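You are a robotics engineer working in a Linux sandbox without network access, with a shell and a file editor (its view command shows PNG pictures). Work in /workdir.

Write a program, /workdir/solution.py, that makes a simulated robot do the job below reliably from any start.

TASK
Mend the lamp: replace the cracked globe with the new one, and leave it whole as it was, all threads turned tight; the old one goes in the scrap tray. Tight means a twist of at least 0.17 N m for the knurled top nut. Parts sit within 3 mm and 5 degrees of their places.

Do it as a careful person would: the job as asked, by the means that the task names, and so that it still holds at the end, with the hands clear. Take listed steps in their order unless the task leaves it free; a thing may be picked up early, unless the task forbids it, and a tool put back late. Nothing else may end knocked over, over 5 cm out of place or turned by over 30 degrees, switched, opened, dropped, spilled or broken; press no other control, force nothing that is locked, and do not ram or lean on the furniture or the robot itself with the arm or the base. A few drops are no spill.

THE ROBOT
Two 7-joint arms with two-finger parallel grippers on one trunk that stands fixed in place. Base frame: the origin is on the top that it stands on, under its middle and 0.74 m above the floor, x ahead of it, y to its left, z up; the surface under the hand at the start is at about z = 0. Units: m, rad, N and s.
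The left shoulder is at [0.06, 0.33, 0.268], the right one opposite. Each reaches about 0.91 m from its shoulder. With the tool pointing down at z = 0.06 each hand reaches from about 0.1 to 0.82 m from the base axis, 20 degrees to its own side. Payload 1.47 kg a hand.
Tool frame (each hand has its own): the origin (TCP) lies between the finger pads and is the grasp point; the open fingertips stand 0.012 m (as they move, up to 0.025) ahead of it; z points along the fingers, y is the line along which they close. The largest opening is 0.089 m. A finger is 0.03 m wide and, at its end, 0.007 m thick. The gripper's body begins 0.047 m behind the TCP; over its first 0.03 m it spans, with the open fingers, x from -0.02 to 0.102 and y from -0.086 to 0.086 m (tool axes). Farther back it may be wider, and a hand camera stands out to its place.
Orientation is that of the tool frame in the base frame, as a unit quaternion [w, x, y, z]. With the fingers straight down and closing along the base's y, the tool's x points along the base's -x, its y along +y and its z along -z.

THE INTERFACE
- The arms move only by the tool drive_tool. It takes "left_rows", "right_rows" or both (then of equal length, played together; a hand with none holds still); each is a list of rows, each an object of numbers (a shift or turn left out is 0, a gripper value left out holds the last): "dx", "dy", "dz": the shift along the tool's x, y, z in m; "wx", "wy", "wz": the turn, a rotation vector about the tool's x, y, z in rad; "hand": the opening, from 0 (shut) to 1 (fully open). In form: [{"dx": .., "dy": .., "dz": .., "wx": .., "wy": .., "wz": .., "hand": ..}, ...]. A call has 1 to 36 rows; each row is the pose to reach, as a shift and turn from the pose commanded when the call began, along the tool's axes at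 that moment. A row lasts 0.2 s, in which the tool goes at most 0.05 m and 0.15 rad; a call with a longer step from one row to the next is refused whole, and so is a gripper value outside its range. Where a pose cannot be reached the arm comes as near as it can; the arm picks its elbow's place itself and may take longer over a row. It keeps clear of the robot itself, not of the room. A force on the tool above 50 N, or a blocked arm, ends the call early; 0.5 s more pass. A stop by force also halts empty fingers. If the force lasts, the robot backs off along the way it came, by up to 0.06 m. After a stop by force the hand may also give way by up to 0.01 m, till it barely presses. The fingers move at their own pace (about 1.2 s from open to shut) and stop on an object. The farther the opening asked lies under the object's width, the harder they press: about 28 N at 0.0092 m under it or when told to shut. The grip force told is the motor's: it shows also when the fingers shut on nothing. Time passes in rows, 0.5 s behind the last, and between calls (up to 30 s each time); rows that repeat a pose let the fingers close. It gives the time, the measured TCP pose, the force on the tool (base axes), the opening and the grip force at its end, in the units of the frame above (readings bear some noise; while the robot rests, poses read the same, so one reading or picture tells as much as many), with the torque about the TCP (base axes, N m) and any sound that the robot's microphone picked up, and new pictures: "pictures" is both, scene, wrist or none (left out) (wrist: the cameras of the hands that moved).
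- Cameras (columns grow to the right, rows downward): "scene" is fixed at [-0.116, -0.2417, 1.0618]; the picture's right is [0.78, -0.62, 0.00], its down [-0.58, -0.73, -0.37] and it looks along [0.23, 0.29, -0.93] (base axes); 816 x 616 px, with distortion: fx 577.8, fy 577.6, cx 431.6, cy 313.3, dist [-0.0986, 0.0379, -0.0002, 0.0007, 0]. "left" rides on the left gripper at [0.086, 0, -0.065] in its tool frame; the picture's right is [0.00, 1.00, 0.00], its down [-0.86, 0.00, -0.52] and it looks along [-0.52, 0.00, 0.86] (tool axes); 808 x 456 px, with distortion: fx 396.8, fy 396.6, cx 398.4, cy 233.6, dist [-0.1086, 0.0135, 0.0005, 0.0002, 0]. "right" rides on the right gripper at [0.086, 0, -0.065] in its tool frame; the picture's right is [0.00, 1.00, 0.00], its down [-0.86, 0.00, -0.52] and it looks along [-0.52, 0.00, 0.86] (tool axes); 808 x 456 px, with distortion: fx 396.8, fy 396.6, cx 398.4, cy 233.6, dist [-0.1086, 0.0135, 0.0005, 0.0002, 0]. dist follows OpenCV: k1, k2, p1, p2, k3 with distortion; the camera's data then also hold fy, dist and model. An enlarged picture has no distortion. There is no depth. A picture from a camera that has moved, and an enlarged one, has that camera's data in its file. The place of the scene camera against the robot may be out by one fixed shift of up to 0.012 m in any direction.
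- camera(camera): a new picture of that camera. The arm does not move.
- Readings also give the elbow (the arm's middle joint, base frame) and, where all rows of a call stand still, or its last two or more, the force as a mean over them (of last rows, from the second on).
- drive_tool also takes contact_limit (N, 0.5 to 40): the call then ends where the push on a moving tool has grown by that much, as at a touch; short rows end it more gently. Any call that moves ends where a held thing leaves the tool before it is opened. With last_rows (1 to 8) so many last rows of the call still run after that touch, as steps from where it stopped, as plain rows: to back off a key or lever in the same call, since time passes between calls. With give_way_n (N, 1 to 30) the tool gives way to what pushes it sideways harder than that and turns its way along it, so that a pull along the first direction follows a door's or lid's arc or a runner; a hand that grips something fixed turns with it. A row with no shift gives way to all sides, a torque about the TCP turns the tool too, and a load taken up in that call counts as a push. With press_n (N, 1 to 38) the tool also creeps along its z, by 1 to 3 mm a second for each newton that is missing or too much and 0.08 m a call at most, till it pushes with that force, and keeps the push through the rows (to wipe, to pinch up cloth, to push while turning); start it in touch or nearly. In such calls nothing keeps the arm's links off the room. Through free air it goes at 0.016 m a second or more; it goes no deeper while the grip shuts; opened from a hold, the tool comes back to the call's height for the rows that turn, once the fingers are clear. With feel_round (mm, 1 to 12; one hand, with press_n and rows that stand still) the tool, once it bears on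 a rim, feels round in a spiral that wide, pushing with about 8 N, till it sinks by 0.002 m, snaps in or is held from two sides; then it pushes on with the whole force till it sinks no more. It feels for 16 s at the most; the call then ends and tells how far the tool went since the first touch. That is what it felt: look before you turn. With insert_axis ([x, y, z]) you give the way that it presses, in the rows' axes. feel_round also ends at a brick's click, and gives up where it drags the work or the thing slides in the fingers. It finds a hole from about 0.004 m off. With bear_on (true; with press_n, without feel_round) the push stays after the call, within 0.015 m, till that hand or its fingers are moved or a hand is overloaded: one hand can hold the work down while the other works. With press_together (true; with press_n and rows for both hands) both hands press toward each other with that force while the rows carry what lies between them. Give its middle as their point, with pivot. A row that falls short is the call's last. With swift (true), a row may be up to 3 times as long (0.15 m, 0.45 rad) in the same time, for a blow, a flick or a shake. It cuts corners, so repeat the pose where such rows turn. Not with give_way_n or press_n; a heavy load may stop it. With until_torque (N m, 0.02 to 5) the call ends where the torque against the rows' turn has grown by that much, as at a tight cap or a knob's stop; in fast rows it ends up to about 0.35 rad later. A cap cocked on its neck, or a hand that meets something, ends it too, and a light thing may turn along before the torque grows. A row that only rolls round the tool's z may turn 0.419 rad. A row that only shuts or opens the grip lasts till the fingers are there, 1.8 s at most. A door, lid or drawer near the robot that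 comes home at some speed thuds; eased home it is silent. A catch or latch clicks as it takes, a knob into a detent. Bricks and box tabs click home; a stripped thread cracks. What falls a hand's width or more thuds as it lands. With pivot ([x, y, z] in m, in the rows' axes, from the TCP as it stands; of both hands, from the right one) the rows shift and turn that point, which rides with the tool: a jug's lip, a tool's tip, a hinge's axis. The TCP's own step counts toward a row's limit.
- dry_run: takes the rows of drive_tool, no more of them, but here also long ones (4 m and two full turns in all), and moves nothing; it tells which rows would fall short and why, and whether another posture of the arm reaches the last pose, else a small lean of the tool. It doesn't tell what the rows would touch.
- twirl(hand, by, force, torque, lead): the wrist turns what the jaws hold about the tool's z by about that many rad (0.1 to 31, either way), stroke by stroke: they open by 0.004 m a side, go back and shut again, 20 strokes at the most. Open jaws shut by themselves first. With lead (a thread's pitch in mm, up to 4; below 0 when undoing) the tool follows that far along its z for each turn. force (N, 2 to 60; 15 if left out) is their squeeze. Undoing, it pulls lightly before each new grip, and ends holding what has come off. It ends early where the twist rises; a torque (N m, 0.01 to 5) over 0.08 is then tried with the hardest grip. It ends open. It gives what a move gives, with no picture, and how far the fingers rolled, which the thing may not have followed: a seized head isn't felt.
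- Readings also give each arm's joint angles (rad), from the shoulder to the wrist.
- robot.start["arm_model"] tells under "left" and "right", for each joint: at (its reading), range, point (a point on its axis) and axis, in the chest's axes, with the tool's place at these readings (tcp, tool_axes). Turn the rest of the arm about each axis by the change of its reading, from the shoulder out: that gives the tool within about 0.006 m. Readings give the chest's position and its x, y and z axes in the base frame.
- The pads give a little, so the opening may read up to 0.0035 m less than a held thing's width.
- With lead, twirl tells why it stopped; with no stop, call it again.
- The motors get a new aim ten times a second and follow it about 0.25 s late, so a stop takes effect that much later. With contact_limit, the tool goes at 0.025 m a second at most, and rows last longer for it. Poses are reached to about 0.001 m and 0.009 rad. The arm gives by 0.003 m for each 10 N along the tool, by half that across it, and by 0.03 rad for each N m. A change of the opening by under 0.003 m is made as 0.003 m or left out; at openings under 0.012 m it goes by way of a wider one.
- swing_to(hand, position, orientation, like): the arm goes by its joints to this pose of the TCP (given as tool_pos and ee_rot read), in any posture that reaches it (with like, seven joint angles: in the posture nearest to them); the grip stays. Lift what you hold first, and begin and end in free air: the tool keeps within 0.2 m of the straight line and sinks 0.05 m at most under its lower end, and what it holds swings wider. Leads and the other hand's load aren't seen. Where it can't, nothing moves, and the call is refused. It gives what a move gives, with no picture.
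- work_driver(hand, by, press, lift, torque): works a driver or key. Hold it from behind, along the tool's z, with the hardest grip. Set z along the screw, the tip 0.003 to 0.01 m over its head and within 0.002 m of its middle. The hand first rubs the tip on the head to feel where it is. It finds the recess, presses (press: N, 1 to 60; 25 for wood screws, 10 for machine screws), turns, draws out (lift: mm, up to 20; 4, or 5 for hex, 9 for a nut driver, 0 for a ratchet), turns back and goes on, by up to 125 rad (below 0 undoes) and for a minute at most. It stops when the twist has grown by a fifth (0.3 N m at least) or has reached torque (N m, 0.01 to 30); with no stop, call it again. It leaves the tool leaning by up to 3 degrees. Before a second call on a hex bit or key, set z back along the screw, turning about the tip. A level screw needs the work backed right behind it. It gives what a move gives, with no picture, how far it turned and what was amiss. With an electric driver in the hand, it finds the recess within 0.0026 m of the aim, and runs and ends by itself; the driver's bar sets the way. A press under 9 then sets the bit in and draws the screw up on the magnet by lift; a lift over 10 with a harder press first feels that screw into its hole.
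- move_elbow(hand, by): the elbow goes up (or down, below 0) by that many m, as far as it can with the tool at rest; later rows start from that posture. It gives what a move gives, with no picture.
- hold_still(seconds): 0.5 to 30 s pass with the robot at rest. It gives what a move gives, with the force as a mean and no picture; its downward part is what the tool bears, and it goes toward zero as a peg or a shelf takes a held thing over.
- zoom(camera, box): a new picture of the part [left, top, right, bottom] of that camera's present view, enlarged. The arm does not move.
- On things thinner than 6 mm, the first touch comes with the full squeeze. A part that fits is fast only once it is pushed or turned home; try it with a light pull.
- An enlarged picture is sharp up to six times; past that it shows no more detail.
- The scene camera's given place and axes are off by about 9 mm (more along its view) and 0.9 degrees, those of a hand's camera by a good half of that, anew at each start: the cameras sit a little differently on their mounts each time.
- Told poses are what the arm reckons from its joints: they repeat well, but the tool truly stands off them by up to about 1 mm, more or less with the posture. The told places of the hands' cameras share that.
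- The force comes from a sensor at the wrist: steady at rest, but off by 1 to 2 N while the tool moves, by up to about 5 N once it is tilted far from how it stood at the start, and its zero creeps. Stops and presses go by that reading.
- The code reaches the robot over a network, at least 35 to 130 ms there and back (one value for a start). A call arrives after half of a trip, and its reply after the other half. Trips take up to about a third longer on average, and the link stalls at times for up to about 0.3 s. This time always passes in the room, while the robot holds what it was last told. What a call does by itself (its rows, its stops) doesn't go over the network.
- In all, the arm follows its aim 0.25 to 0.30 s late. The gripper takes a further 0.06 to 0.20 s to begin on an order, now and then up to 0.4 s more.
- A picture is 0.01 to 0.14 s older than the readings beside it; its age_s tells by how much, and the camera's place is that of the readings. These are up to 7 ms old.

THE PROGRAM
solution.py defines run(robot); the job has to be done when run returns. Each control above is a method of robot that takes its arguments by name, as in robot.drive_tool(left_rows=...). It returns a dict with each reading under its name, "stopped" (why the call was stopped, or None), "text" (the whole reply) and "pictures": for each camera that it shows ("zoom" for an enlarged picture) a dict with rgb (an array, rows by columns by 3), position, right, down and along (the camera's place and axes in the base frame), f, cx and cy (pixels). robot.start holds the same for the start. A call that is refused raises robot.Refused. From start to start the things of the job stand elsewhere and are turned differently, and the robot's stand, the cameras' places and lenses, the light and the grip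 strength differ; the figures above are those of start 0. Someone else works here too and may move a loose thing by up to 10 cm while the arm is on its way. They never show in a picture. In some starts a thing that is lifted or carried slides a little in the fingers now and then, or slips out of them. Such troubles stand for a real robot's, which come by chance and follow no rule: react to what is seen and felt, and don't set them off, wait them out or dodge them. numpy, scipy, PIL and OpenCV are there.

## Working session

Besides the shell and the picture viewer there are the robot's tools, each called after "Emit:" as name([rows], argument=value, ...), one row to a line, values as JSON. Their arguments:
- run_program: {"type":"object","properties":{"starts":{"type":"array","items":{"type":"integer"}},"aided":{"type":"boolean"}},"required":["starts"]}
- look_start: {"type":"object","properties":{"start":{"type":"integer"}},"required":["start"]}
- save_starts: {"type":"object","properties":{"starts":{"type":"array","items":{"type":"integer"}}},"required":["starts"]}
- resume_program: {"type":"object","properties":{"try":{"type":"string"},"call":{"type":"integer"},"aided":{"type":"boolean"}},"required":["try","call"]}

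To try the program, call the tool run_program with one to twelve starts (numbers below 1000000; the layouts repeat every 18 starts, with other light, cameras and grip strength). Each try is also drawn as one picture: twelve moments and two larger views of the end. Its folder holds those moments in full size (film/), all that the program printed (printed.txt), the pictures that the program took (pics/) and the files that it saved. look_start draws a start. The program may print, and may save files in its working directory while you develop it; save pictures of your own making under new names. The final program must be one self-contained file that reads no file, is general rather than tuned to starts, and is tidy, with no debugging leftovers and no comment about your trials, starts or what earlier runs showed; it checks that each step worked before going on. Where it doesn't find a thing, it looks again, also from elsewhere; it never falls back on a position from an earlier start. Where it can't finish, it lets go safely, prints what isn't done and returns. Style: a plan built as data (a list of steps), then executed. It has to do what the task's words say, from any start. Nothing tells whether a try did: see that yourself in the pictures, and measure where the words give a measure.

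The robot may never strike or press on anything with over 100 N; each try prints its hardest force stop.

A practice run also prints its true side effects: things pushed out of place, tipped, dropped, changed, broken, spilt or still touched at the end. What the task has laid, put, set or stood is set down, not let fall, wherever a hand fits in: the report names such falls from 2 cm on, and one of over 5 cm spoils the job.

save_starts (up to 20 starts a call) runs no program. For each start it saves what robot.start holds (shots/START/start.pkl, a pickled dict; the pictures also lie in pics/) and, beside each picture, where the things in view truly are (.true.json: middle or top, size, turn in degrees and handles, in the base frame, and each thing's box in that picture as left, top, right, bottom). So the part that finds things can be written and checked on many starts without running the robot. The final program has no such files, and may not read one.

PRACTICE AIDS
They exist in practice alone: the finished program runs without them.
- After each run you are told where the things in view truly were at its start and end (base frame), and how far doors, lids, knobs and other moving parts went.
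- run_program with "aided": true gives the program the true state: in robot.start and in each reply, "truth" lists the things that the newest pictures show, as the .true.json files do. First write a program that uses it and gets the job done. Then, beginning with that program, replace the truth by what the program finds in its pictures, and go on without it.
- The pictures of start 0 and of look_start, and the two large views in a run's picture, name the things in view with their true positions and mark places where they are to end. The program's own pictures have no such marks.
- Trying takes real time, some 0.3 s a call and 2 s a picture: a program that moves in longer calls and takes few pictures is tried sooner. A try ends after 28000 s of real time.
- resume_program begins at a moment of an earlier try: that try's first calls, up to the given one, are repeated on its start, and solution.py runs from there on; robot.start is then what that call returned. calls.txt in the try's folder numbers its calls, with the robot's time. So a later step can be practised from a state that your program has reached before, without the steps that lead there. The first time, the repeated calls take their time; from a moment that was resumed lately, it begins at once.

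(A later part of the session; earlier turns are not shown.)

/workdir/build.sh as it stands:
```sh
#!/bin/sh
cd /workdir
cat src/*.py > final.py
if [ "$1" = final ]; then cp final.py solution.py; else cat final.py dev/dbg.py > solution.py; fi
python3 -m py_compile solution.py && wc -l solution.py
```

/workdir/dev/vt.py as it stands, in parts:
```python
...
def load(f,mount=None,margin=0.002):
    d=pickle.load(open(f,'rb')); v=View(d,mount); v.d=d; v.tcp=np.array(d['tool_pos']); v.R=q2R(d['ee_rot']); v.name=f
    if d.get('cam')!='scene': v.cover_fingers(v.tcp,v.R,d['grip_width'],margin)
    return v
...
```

View /workdir/dev/m.png

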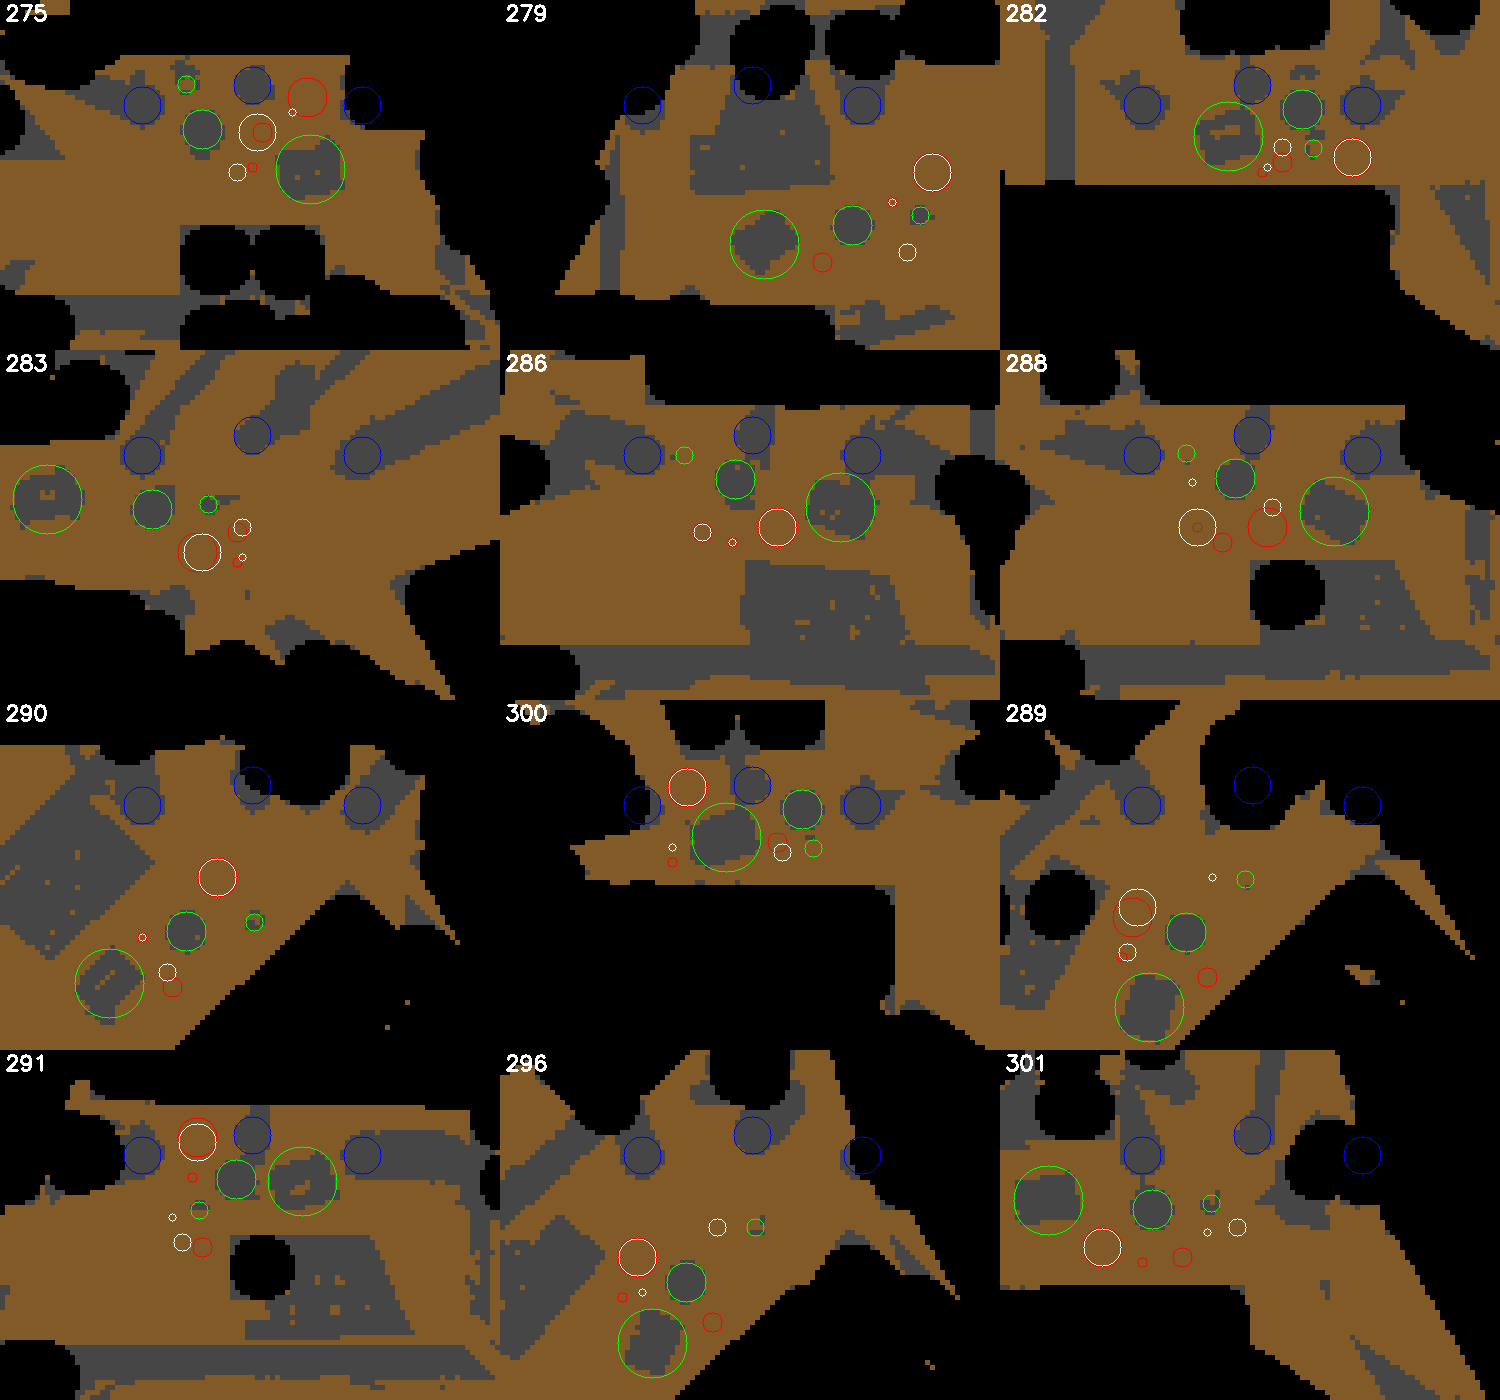

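```bash
cd /workdir && ./build.sh final && awk 'length>120' solution.py | wc -l; diff dev/solution_v10.py solution.py
```

```text
1979 solution.py
0
637a638,639
>         void = signed_distance(~free[..., 0]) < -0.1  # wider than any thing on the bench, so it may be a drop
>         self.inland = signed_distance(void) - 0.1
1291a1294
> PATIENCE = 1200  # the seconds after which a step that keeps failing is given up
1454c1457
<         """A place of bare bench for a part, near the lamp, where the arms have good stations."""
---
>         """A place of bare bench for a part, near the lamp and far from the edge, where the arms have good stations."""
1460a1464
>         costs += strain(self.room.inland, 0.25)
1954a1959
>     deadline = job.readings['time'] + PATIENCE
1961a1967,1968
>         if job.readings['time'] > deadline:
>             break
```

Emit:
run_program(starts=[416,417,418,419,423,426,427,428], aided=false)

```text
start 416: the program ran to its end; ended at 730 s after 421 calls; force stops 0; side effects: none; picture: runs/060_start416/film.png
truly, at the start (base frame, m): new globe middle [0.407, 0.001, 0.04], turned 32.0 degrees; lamp shade middle [0.438, -0.198, 0.179], turned 135.0 degrees; vent cowl middle [0.438, -0.198, 0.207], turned 135.0 degrees; knurled top nut middle [0.438, -0.198, 0.224], turned 135.0 degrees; cracked globe middle [0.438, -0.198, 0.134], turned 135.0 degrees; scrap tray top [0.587, -0.428, 0.004], turned 137.0 degrees
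truly, at the end (base frame, m): new globe middle [0.442, -0.197, 0.134], turned -11.0 degrees; lamp shade middle [0.442, -0.197, 0.178], turned 150.0 degrees; vent cowl middle [0.442, -0.197, 0.207], turned -32.0 degrees; knurled top nut middle [0.441, -0.197, 0.223], turned -144.0 degrees; cracked globe middle [0.585, -0.429, 0.044], turned 133.0 degrees; scrap tray top [0.587, -0.428, 0.004], turned 137.0 degrees; lamp tank middle [0.441, -0.197, 0.112], turned 130.0 degrees; lamp leaflet middle [0.31, -0.516, 0.133], turned 133.0 degrees; scrap tray middle [0.587, -0.428, 0.02], turned 137.0 degrees
find the lamp, the scrap tray and the new globe: the right camera is set
fit the new globe: the new globe stands elsewhere
The top nut took a twist of 0.34 N m.
The lamp is mended.

start 417: the program ran to its end; ended at 1586 s after 773 calls; force stops 0; side effects: none; picture: runs/060_start417/film.png
truly, at the start (base frame, m): new globe middle [0.225, -0.158, 0.04], turned 179.0 degrees; lamp shade middle [0.13, -0.05, 0.179], turned -90.0 degrees; vent cowl middle [0.13, -0.05, 0.207], turned -90.0 degrees; knurled top nut middle [0.13, -0.05, 0.224], turned -90.0 degrees; cracked globe middle [0.13, -0.05, 0.134], turned -90.0 degrees; scrap tray top [0.138, 0.143, 0.004], turned -70.0 degrees; lamp leaflet middle [0.394, 0.146, 0.133], turned -89.0 degrees; lamp tank middle [0.13, -0.05, 0.112], turned -90.0 degrees
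truly, at the end (base frame, m): new globe middle [0.133, -0.047, 0.134], turned -180.0 degrees; lamp shade middle [0.132, -0.046, 0.178], turned 10.0 degrees; vent cowl middle [0.132, -0.046, 0.207], turned -58.0 degrees; knurled top nut middle [0.133, -0.047, 0.223], turned -30.0 degrees; cracked globe middle [0.14, 0.142, 0.044], turned -140.0 degrees; scrap tray top [0.138, 0.143, 0.004], turned -70.0 degrees; lamp tank middle [0.133, -0.047, 0.112], turned -104.0 degrees; scrap tray middle [0.138, 0.143, 0.02], turned -70.0 degrees; lamp leaflet middle [0.394, 0.146, 0.133], turned -89.0 degrees
find the lamp, the scrap tray and the new globe: the right camera is set
unscrew the top nut and set it aside: the top nut is not in the fingers
unscrew the top nut and set it aside: the left arm could not make way
unscrew the top nut and set it aside: the right arm fell short
unscrew the top nut and set it aside: the left arm could not make way
unscrew the top nut and set it aside: the right arm took another posture than planned
unscrew the top nut and set it aside: the top nut does not come to stand upright
set the cowl aside: the cowl is not in the fingers
put the cowl back: the cowl stands elsewhere
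put the cowl back: the cowl is not in the fingers
put the cowl back: the left camera is set
The top nut took a twist of 0.30 N m.
The lamp is mended.

start 418: the program ran to its end; ended at 705 s after 437 calls; force stops 0; side effects: none; picture: runs/060_start418/film.png
truly, at the start (base frame, m): new globe middle [0.287, 0.029, 0.04], turned 143.0 degrees; lamp shade middle [0.438, -0.198, 0.179], turned 135.0 degrees; vent cowl middle [0.438, -0.198, 0.207], turned 135.0 degrees; knurled top nut middle [0.438, -0.198, 0.224], turned 135.0 degrees; cracked globe middle [0.438, -0.198, 0.134], turned 135.0 degrees; scrap tray top [0.642, -0.438, 0.004], turned 106.0 degrees; lamp tank middle [0.438, -0.198, 0.112], turned 135.0 degrees
truly, at the end (base frame, m): new globe middle [0.437, -0.195, 0.134], turned 99.0 degrees; lamp shade middle [0.438, -0.196, 0.178], turned 157.0 degrees; vent cowl middle [0.438, -0.196, 0.207], turned 71.0 degrees; knurled top nut middle [0.438, -0.196, 0.223], turned -95.0 degrees; cracked globe middle [0.643, -0.437, 0.044], turned 151.0 degrees; scrap tray top [0.642, -0.438, 0.004], turned 106.0 degrees; lamp tank middle [0.438, -0.196, 0.112], turned 135.0 degrees
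find the lamp, the scrap tray and the new globe: the right camera is set
The top nut took a twist of 0.32 N m.
The lamp is mended.

start 419: the program ran to its end; ended at 850 s after 476 calls; force stops 0; side effects: none; picture: runs/060_start419/film.png
truly, at the start (base frame, m): new globe middle [-0.003, -0.195, 0.04], turned -37.0 degrees; lamp shade middle [0.13, -0.15, 0.179], turned -90.0 degrees; vent cowl middle [0.13, -0.15, 0.207], turned -90.0 degrees; knurled top nut middle [0.13, -0.15, 0.224], turned -90.0 degrees; scrap tray top [0.242, 0.165, 0.004], turned -79.0 degrees; lamp leaflet middle [0.511, -0.009, 0.133], turned -89.0 degrees
truly, at the end (base frame, m): new globe middle [0.131, -0.154, 0.134], turned -9.0 degrees; lamp shade middle [0.132, -0.154, 0.178], turned -108.0 degrees; vent cowl middle [0.131, -0.155, 0.207], turned -95.0 degrees; knurled top nut middle [0.131, -0.154, 0.223], turned -63.0 degrees; cracked globe middle [0.241, 0.164, 0.044], turned -86.0 degrees; scrap tray top [0.242, 0.165, 0.004], turned -79.0 degrees; lamp tank middle [0.131, -0.154, 0.112], turned -95.0 degrees
find the lamp, the scrap tray and the new globe: the left camera is set
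fit the new globe: the new globe was not under the hand
fit the new globe: the right camera is set
fit the new globe: the right arm refused a move: it found no way there; nothing moved
put the shade back: the right arm took another posture than planned
The top nut took a twist of 0.34 N m.
The lamp is mended.

start 423: the program ran to its end; ended at 672 s after 415 calls; force stops 0; side effects: none; picture: runs/060_start423/film.png
truly, at the start (base frame, m): new globe middle [0.391, 0.502, 0.04], turned 16.0 degrees; lamp shade middle [0.42, 0.3, 0.179], turned 90.0 degrees; vent cowl middle [0.42, 0.3, 0.207], turned 90.0 degrees; knurled top nut middle [0.42, 0.3, 0.224], turned 90.0 degrees; cracked globe middle [0.42, 0.3, 0.134], turned 90.0 degrees; scrap tray top [0.47, 0.04, 0.004], turned 128.0 degrees; lamp leaflet middle [0.218, 0.022, 0.133], turned 96.0 degrees; scrap tray middle [0.47, 0.04, 0.02], turned 128.0 degrees
truly, at the end (base frame, m): new globe middle [0.416, 0.3, 0.134], turned -48.0 degrees; lamp shade middle [0.415, 0.3, 0.178], turned 15.0 degrees; vent cowl middle [0.415, 0.3, 0.207], turned -53.0 degrees; knurled top nut middle [0.416, 0.3, 0.223], turned 107.0 degrees; cracked globe middle [0.471, 0.039, 0.044], turned 64.0 degrees; scrap tray top [0.47, 0.04, 0.004], turned 128.0 degrees; lamp tank middle [0.416, 0.3, 0.112], turned 84.0 degrees; lamp leaflet middle [0.223, 0.024, 0.133], turned 95.0 degrees; scrap tray middle [0.47, 0.04, 0.02], turned 128.0 degrees
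find the lamp, the scrap tray and the new globe: the left camera is set
The top nut took a twist of 0.31 N m.
The lamp is mended.

start 426: the program ran to its end; ended at 1653 s after 1003 calls; force stops 0; side effects: lamp shade on the floor; picture: runs/060_start426/film.png
truly, at the start (base frame, m): new globe middle [0.187, 0.182, 0.04], turned 122.0 degrees; lamp shade middle [0.07, 0.15, 0.179], turned 90.0 degrees; vent cowl middle [0.07, 0.15, 0.207], turned 90.0 degrees; knurled top nut middle [0.07, 0.15, 0.224], turned 90.0 degrees; scrap tray top [0.157, -0.071, 0.004], turned 107.0 degrees
truly, at the end (base frame, m): new globe middle [0.071, 0.151, 0.134], turned -45.0 degrees; vent cowl middle [0.2, 0.09, 0.007], turned 98.0 degrees; knurled top nut middle [0.021, -0.181, 0.01], turned 18.0 degrees; cracked globe middle [0.161, -0.074, 0.044], turned -164.0 degrees; scrap tray top [0.157, -0.071, 0.004], turned 107.0 degrees
find the lamp, the scrap tray and the new globe: the left camera is set
put the shade back: the shade was not under the hand
put the shade back: the shade is nowhere to be seen
put the shade back: the shade is nowhere to be seen
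put the shade back: the shade is nowhere to be seen
put the shade back: the shade is nowhere to be seen
put the shade back: the shade is nowhere to be seen
put the shade back: the shade is nowhere to be seen
put the shade back: the shade is nowhere to be seen
put the shade back: the shade is nowhere to be seen
put the shade back: the shade is nowhere to be seen
put the shade back: the shade is nowhere to be seen
put the shade back: the shade is nowhere to be seen
put the shade back: the shade is nowhere to be seen
put the shade back: the shade is nowhere to be seen
put the shade back: the shade is nowhere to be seen
put the shade back: the shade is nowhere to be seen
Not done: put the shade back; put the cowl back; start the top nut on its thread; run the top nut down; turn the top nut tight; take the hands clear and look the lamp over

start 427: the program ran to its end; ended at 719 s after 421 calls; force stops 0; side effects: none; picture: runs/060_start427/film.png
truly, at the start (base frame, m): new globe middle [0.203, -0.129, 0.04], turned 165.0 degrees; lamp shade middle [0.22, -0.3, 0.179], turned 90.0 degrees; vent cowl middle [0.22, -0.3, 0.207], turned 90.0 degrees; knurled top nut middle [0.22, -0.3, 0.224], turned 90.0 degrees; cracked globe middle [0.22, -0.3, 0.134], turned 90.0 degrees; scrap tray top [0.195, -0.609, 0.004], turned 100.0 degrees; scrap tray middle [0.195, -0.609, 0.02], turned 100.0 degrees; lamp leaflet middle [-0.076, -0.629, 0.133], turned 92.0 degrees
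truly, at the end (base frame, m): lamp shade middle [0.217, -0.299, 0.178], turned -66.0 degrees; vent cowl middle [0.218, -0.299, 0.207], turned 140.0 degrees; knurled top nut middle [0.218, -0.298, 0.223], turned -121.0 degrees; cracked globe middle [0.193, -0.61, 0.044], turned -40.0 degrees; scrap tray top [0.195, -0.609, 0.004], turned 100.0 degrees; lamp tank middle [0.218, -0.298, 0.112], turned 95.0 degrees
find the lamp, the scrap tray and the new globe: the right camera is set
The top nut took a twist of 0.32 N m.
The lamp is mended.

start 428: the program ran to its end; ended at 681 s after 415 calls; force stops 0; side effects: none; picture: runs/060_start428/film.png
truly, at the start (base frame, m): new globe middle [0.287, -0.064, 0.04], turned 159.0 degrees; lamp shade middle [0.438, -0.198, 0.179], turned 135.0 degrees; vent cowl middle [0.438, -0.198, 0.207], turned 135.0 degrees; knurled top nut middle [0.438, -0.198, 0.224], turned 135.0 degrees; cracked globe middle [0.438, -0.198, 0.134], turned 135.0 degrees; scrap tray top [0.646, -0.448, 0.004], turned 150.0 degrees; lamp leaflet middle [0.406, -0.637, 0.133], turned 130.0 degrees; lamp tank middle [0.438, -0.198, 0.112], turned 135.0 degrees
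truly, at the end (base frame, m): new globe middle [0.441, -0.199, 0.134], turned 127.0 degrees; lamp shade middle [0.442, -0.199, 0.178], turned 151.0 degrees; vent cowl middle [0.442, -0.198, 0.207], turned 5.0 degrees; knurled top nut middle [0.441, -0.199, 0.223], turned -102.0 degrees; cracked globe middle [0.648, -0.447, 0.044], turned 57.0 degrees; scrap tray top [0.646, -0.448, 0.004], turned 150.0 degrees; lamp tank middle [0.441, -0.199, 0.112], turned 132.0 degrees
find the lamp, the scrap tray and the new globe: the right camera is set
The top nut took a twist of 0.31 N m.
The lamp is mended.
```

View /workdir/runs/060_start426/film.png

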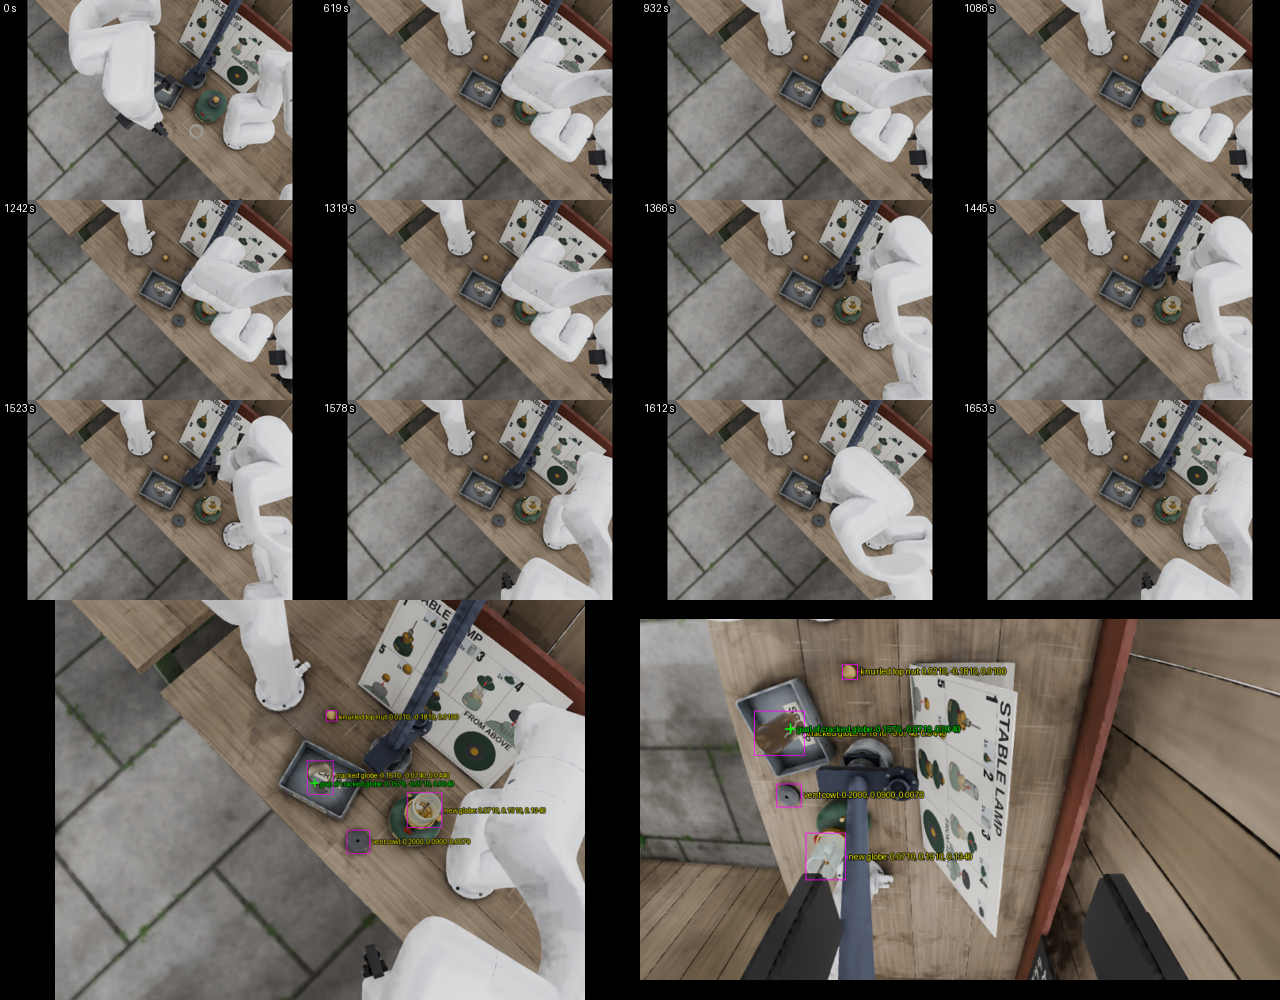

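```bash
cd /workdir; cat > dev/strip.py <<'EOF'
import glob,cv2,numpy as np,json,sys
n=lambda f:int(f.split('/')[-1].split('_')[0])
fs=[f for f in sorted(glob.glob(f'/workdir/runs/{sys.argv[1]}/pics/*.png'),key=n) if int(sys.argv[2])<=n(f)<=int(sys.argv[3])][:20]
ims=[]
for f in fs:
    im=cv2.resize(cv2.imread(f),(480,271),interpolation=cv2.INTER_AREA); j=json.load(open(f[:-3]+'json')) if glob.glob(f[:-3]+'json') else {}
    cv2.putText(im,f.split('/')[-1][:-4]+' '+str(np.round(j.get('position',[0]),2)),(3,14),0,.5,(0,255,255),1); ims.append(im)
while len(ims)%4: ims.append(0*ims[0])
cv2.imwrite('/workdir/dev/m.png',np.vstack([np.hstack(ims[i:i+4]) for i in range(0,len(ims),4)]))
EOF
python3 dev/strip.py 060_start426 175 300; sed -n 160,250p runs/060_start426/calls.txt | tr '\n' ';'
```

```text
160 293.6 s drive_tool;161 295.1 s drive_tool;162 296.3 s drive_tool;163 298.5 s drive_tool;164 303.8 s swing_to;165 306.6 s swing_to;166 308.0 s swing_to;167 308.0 s camera;168 309.6 s drive_tool;169 309.7 s camera;170 311.9 s drive_tool;171 313.9 s drive_tool;172 316.6 s drive_tool;173 317.9 s drive_tool;174 321.0 s swing_to;175 321.0 s camera;176 322.9 s drive_tool;177 326.9 s drive_tool;178 328.4 s drive_tool;179 329.6 s drive_tool;180 331.9 s drive_tool;181 336.4 s swing_to;182 336.4 s camera;183 337.8 s drive_tool;184 337.9 s camera;185 340.1 s drive_tool;186 342.0 s drive_tool;187 344.6 s drive_tool;188 345.8 s drive_tool;189 349.2 s swing_to;190 351.1 s swing_to;191 354.1 s swing_to;192 356.1 s swing_to;193 356.2 s camera;194 357.9 s drive_tool;195 361.9 s drive_tool;196 363.4 s drive_tool;197 364.6 s drive_tool;198 366.8 s drive_tool;199 373.3 s swing_to;200 375.3 s swing_to;201 377.6 s swing_to;202 379.0 s swing_to;203 379.0 s camera;204 380.6 s drive_tool;205 380.6 s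 camera;206 382.9 s drive_tool;207 385.0 s drive_tool;208 387.8 s drive_tool;209 389.2 s drive_tool;210 393.3 s swing_to;211 393.4 s camera;212 394.6 s camera;213 397.0 s drive_tool;214 401.0 s drive_tool;215 402.7 s drive_tool;216 404.1 s drive_tool;217 406.1 s drive_tool;218 406.2 s camera;219 413.5 s swing_to;220 413.6 s camera;221 415.5 s drive_tool;222 415.5 s camera;223 417.6 s drive_tool;224 419.8 s drive_tool;225 421.8 s drive_tool;226 426.9 s swing_to;227 429.4 s swing_to;228 431.1 s swing_to;229 432.5 s swing_to;230 433.2 s drive_tool;231 433.3 s camera;232 434.2 s drive_tool;233 440.4 s drive_tool;234 442.7 s drive_tool;235 444.1 s drive_tool;236 445.7 s drive_tool;237 452.1 s swing_to;238 453.6 s swing_to;239 455.9 s swing_to;240 457.7 s swing_to;241 457.8 s camera;242 459.9 s swing_to;243 462.1 s swing_to;244 465.0 s swing_to;245 467.3 s swing_to;246 468.3 s swing_to;247 468.4 s zoom;248 470.4 s swing_to;249 472.5 s swing_to;250 475.7 s swing_to;
```

View /workdir/dev/m.png

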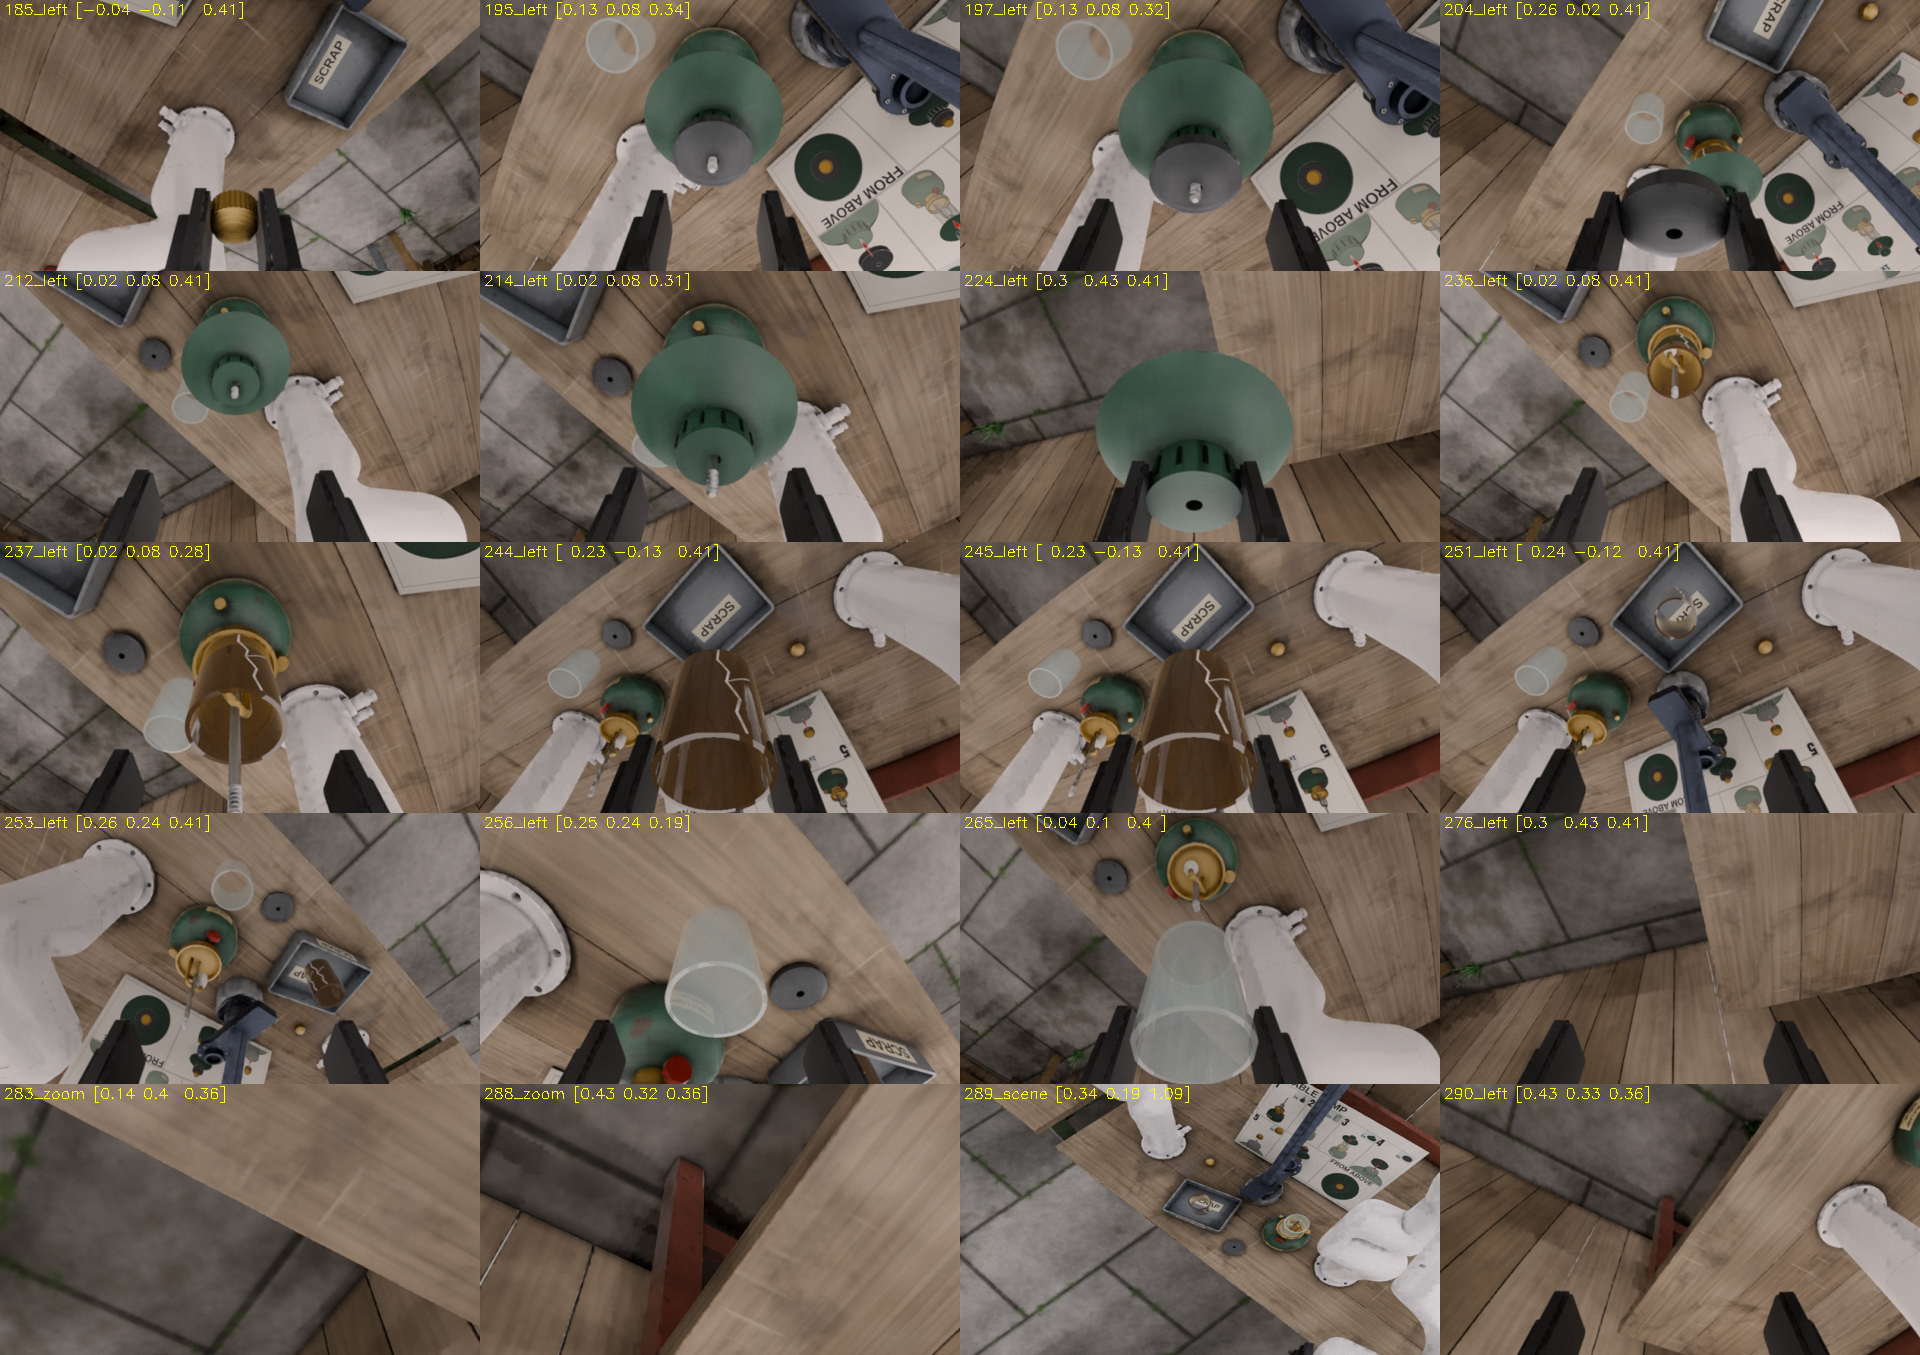

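```bash
cd /workdir && sed -n 1,105p src/c_vision.py; grep -n "MAST =" -A3 src/*.py; cat runs/060_start426/pics/224_left.json
```

```text
# ---------------------------------------------------------------- pictures

def colour_maps(rgb):
    """For each colour of the job, how surely each pixel has it (0 to 1), judged against the bench's wood."""
    red, green, blue = np.log(cv2.GaussianBlur(rgb, (0, 0), 0.8) + 4).transpose(2, 0, 1)
    a, b = red - green, blue - green
    wood = np.array([0.125, -0.17, np.log(110)])
    for spread in (0.09, 0.06, 0.06):
        near = (np.hypot(a - wood[0], b - wood[1]) < spread) & (green > np.log(55))
        if near.mean() > 0.02:
            wood = np.array([np.median(x[near]) for x in (a, b, green)])
    a, b, light = a - wood[0], b - wood[1], green - wood[2]
    cool, tint = 0.8 * b - 0.6 * a, 0.8 * a + 0.6 * b
    tint = cv2.GaussianBlur(tint.astype(np.float32), (0, 0), 0.8)
    grey = ramp(abs(tint + 0.01), 0.08, 0.04)
    maps = {
        WOOD: ramp(cool - 0.08 * light, 0.11, 0.07) * ramp(cool, -0.30, -0.20) * ramp(abs(tint), 0.06, 0.035),
        GREEN: ramp(tint, -0.10, -0.18) * ramp(cool, 0.10, 0.18),
        BRASS: ramp(tint, -0.03, -0.055) * ramp(abs(tint + 0.03 - 0.43 * cool), 0.10, 0.06) * ramp(cool, 0.05, 0.0),
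        SLATE: grey * ramp(cool, 0.14, 0.20) * ramp(light, -1.9, -1.5) * ramp(light, 0.25, 0.05),
        GLASS: ramp(abs(tint + 0.2 * cool), 0.032, 0.016) * ramp(cool, 0.06, 0.11) * ramp(light, 0.06, 0.16),
        AMBER: ramp(cool, -0.04, -0.12) * ramp(light, -0.1, -0.3) * ramp(tint, 0.08, 0.04),
        BLUE: grey * ramp(cool, 0.22, 0.27) * ramp(cool, 0.46, 0.40),
        STEEL: grey * ramp(cool, 0.08, 0.14) * ramp(light, -0.2, 0.1),
    }
    return {colour: share.astype(np.float32) for colour, share in maps.items()}


class View:
    """A picture freed of distortion, with the camera's place and a mask of where the room shows in it."""

    def __init__(self, picture, mount=None):
        rgb = np.asarray(picture['rgb'], np.float32)
        lens = np.array([[picture['f'], 0, picture['cx']], [0, picture.get('fy', picture['f']), picture['cy']],
                         [0, 0, 1.0]])
        self.size = (rgb.shape[1] + 60, rgb.shape[0] + 30)
        self.f, self.centre = picture['f'], np.array([picture['cx'] + 30, picture['cy'] + 15])
        plain = np.array([[self.f, 0, self.centre[0]], [0, self.f, self.centre[1]], [0, 0, 1.0]])
        dist = np.array(picture.get('dist', [0] * 5), float)
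        source = cv2.initUndistortRectifyMap(lens, dist, None, plain, self.size, cv2.CV_32FC1)
        inside = cv2.remap(np.ones(rgb.shape[:2], np.uint8), *source, cv2.INTER_NEAREST)
        self.clear, self.roomy = cv2.erode(inside, np.ones((5, 5), np.uint8)), np.ones_like(inside)
        rgb = np.maximum(cv2.remap(rgb, *source, cv2.INTER_CUBIC), 0)
        self.colours, self.tones = colour_maps(rgb), np.sqrt(rgb + 4)
        self.told_eye = np.array(picture['position'], float)
        told_axes = np.array([picture[key] for key in ('right', 'down', 'along')], float).T
        self.told_axes = Rotation.from_matrix(told_axes).as_matrix()
        self.remount(mount)

    def remount(self, mount):
        """Corrects the told place by a shift and a turn in the camera's axes, if these are known."""
        self.doubt, mount = (0.02, np.zeros(6)) if mount is None else (0.004, mount)
        self.eye = self.told_eye + self.told_axes @ mount[:3]
        self.axes = self.told_axes @ turned(mount[3:])

    def depth(self, points):
        return (points - self.eye) @ self.axes[:, 2]

    def pixels(self, points):
        local = (points - self.eye) @ self.axes
        return self.centre + self.f * local[..., :2] / np.maximum(local[..., 2:], 0.01)

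    def place(self, pixels, height):
        """Where the rays through these pixels come to that height."""
        flat = (np.asarray(pixels, float) - self.centre) / self.f
        way = np.concatenate([flat, np.ones(flat.shape[:-1] + (1,))], -1) @ self.axes.T
        return self.eye + way * (height - self.eye[2]) / np.minimum(way[..., 2:], -1e-3)

    def sample(self, image, pixels):
        flat = np.clip(pixels, -9, 3000).astype(np.float32).reshape(-1, pixels.shape[-2], 2)
        return cv2.remap(image, flat, None, cv2.INTER_LINEAR).reshape(pixels.shape[:-1] + image.shape[2:])

    def fill(self, image, points, value, corner=0, zoom=1):
        pixels = (np.clip(self.pixels(points), -9000, 9000) - corner) * zoom
        cv2.fillConvexPoly(image, cv2.convexHull(np.round(pixels * 8).astype(np.int32)), int(value), shift=3)

    def cover_balls(self, centres, radii, within=np.inf):
        """Marks where the robot shows; only what is nearer than within hides the things looked for."""
        for centre, radius, depth in zip(centres, radii, self.depth(centres)):
            if depth > radius:
                outline = centre + radius * CIRCLE @ frame_of(unit(centre - self.eye))[:, :2].T
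                self.fill(self.clear if depth < within else self.roomy, outline, 0)

    def cover_body(self, body):
        for _, points in body.patches():
            self.fill(self.clear, points + 0.005 * unit(points - body.middle), 0)

    def cover_fingers(self, tcp, axes, width, margin):
        tip, inner = fingertip(width) + margin, width / 2 - margin / 2
        finger = [(inner, tip), (inner + 0.009 + margin, tip), (inner + 0.015 + margin, tip - 0.016),
                  (inner + 0.024 + margin, tip - 0.05), (inner, tip - 0.05)]
        lever = [(inner + 0.004, tip - 0.042), (inner + 0.026 + margin, tip - 0.034), (0.086, -0.05), (0.012, -0.05)]
        for side, corners in itertools.product((-1, 1), (finger, lever)):
            points = [(x * (0.015 + margin), side * y, z) for x in (-1, 1) for y, z in corners]
            self.fill(self.clear, tcp + np.array(points) @ axes.T, 0)


def edge_offsets(view, body, others, reach):
    """Follows the body's lines in the view: their points, normals in the picture, offsets there, and weights."""
    points, tangents, outward, colours = body.edges(view.eye)
    pixels = view.pixels(points)
    keep = view.sample(view.clear, pixels[None])[0] > 0
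    for other in [body] + others:
        keep[keep] = ~other.hides(points[keep], view.eye)
src/e_chain.py:21:MAST = np.vstack([balls((0, 0, .02), (0, 0, .06), .047), balls((.04, 0, .1), (-.08, 0, .1), .032),
src/e_chain.py-22-                  balls((0, 0, .13), (-.115, 0, .55), .024), balls((-.12, 0, .58), (-.16, 0, .78), .035),
src/e_chain.py-23-                  balls((-.138, -.02, .85), (-.138, .02, .85), .048)])
src/e_chain.py-24-
{"position": [0.2975, 0.4268, 0.4059], "right": [-0.9658, 0.2596, -0.0026], "down": [0.2208, 0.8268, 0.5174], "along": [0.1364, 0.499, -0.8558], "f": 396.8, "cx": 398.4, "cy": 233.6, "fy": 396.6, "dist": [-0.1086, 0.0135, 0.0005, 0.0002, 0], "model": "radial", "age_s": 0.032}
```

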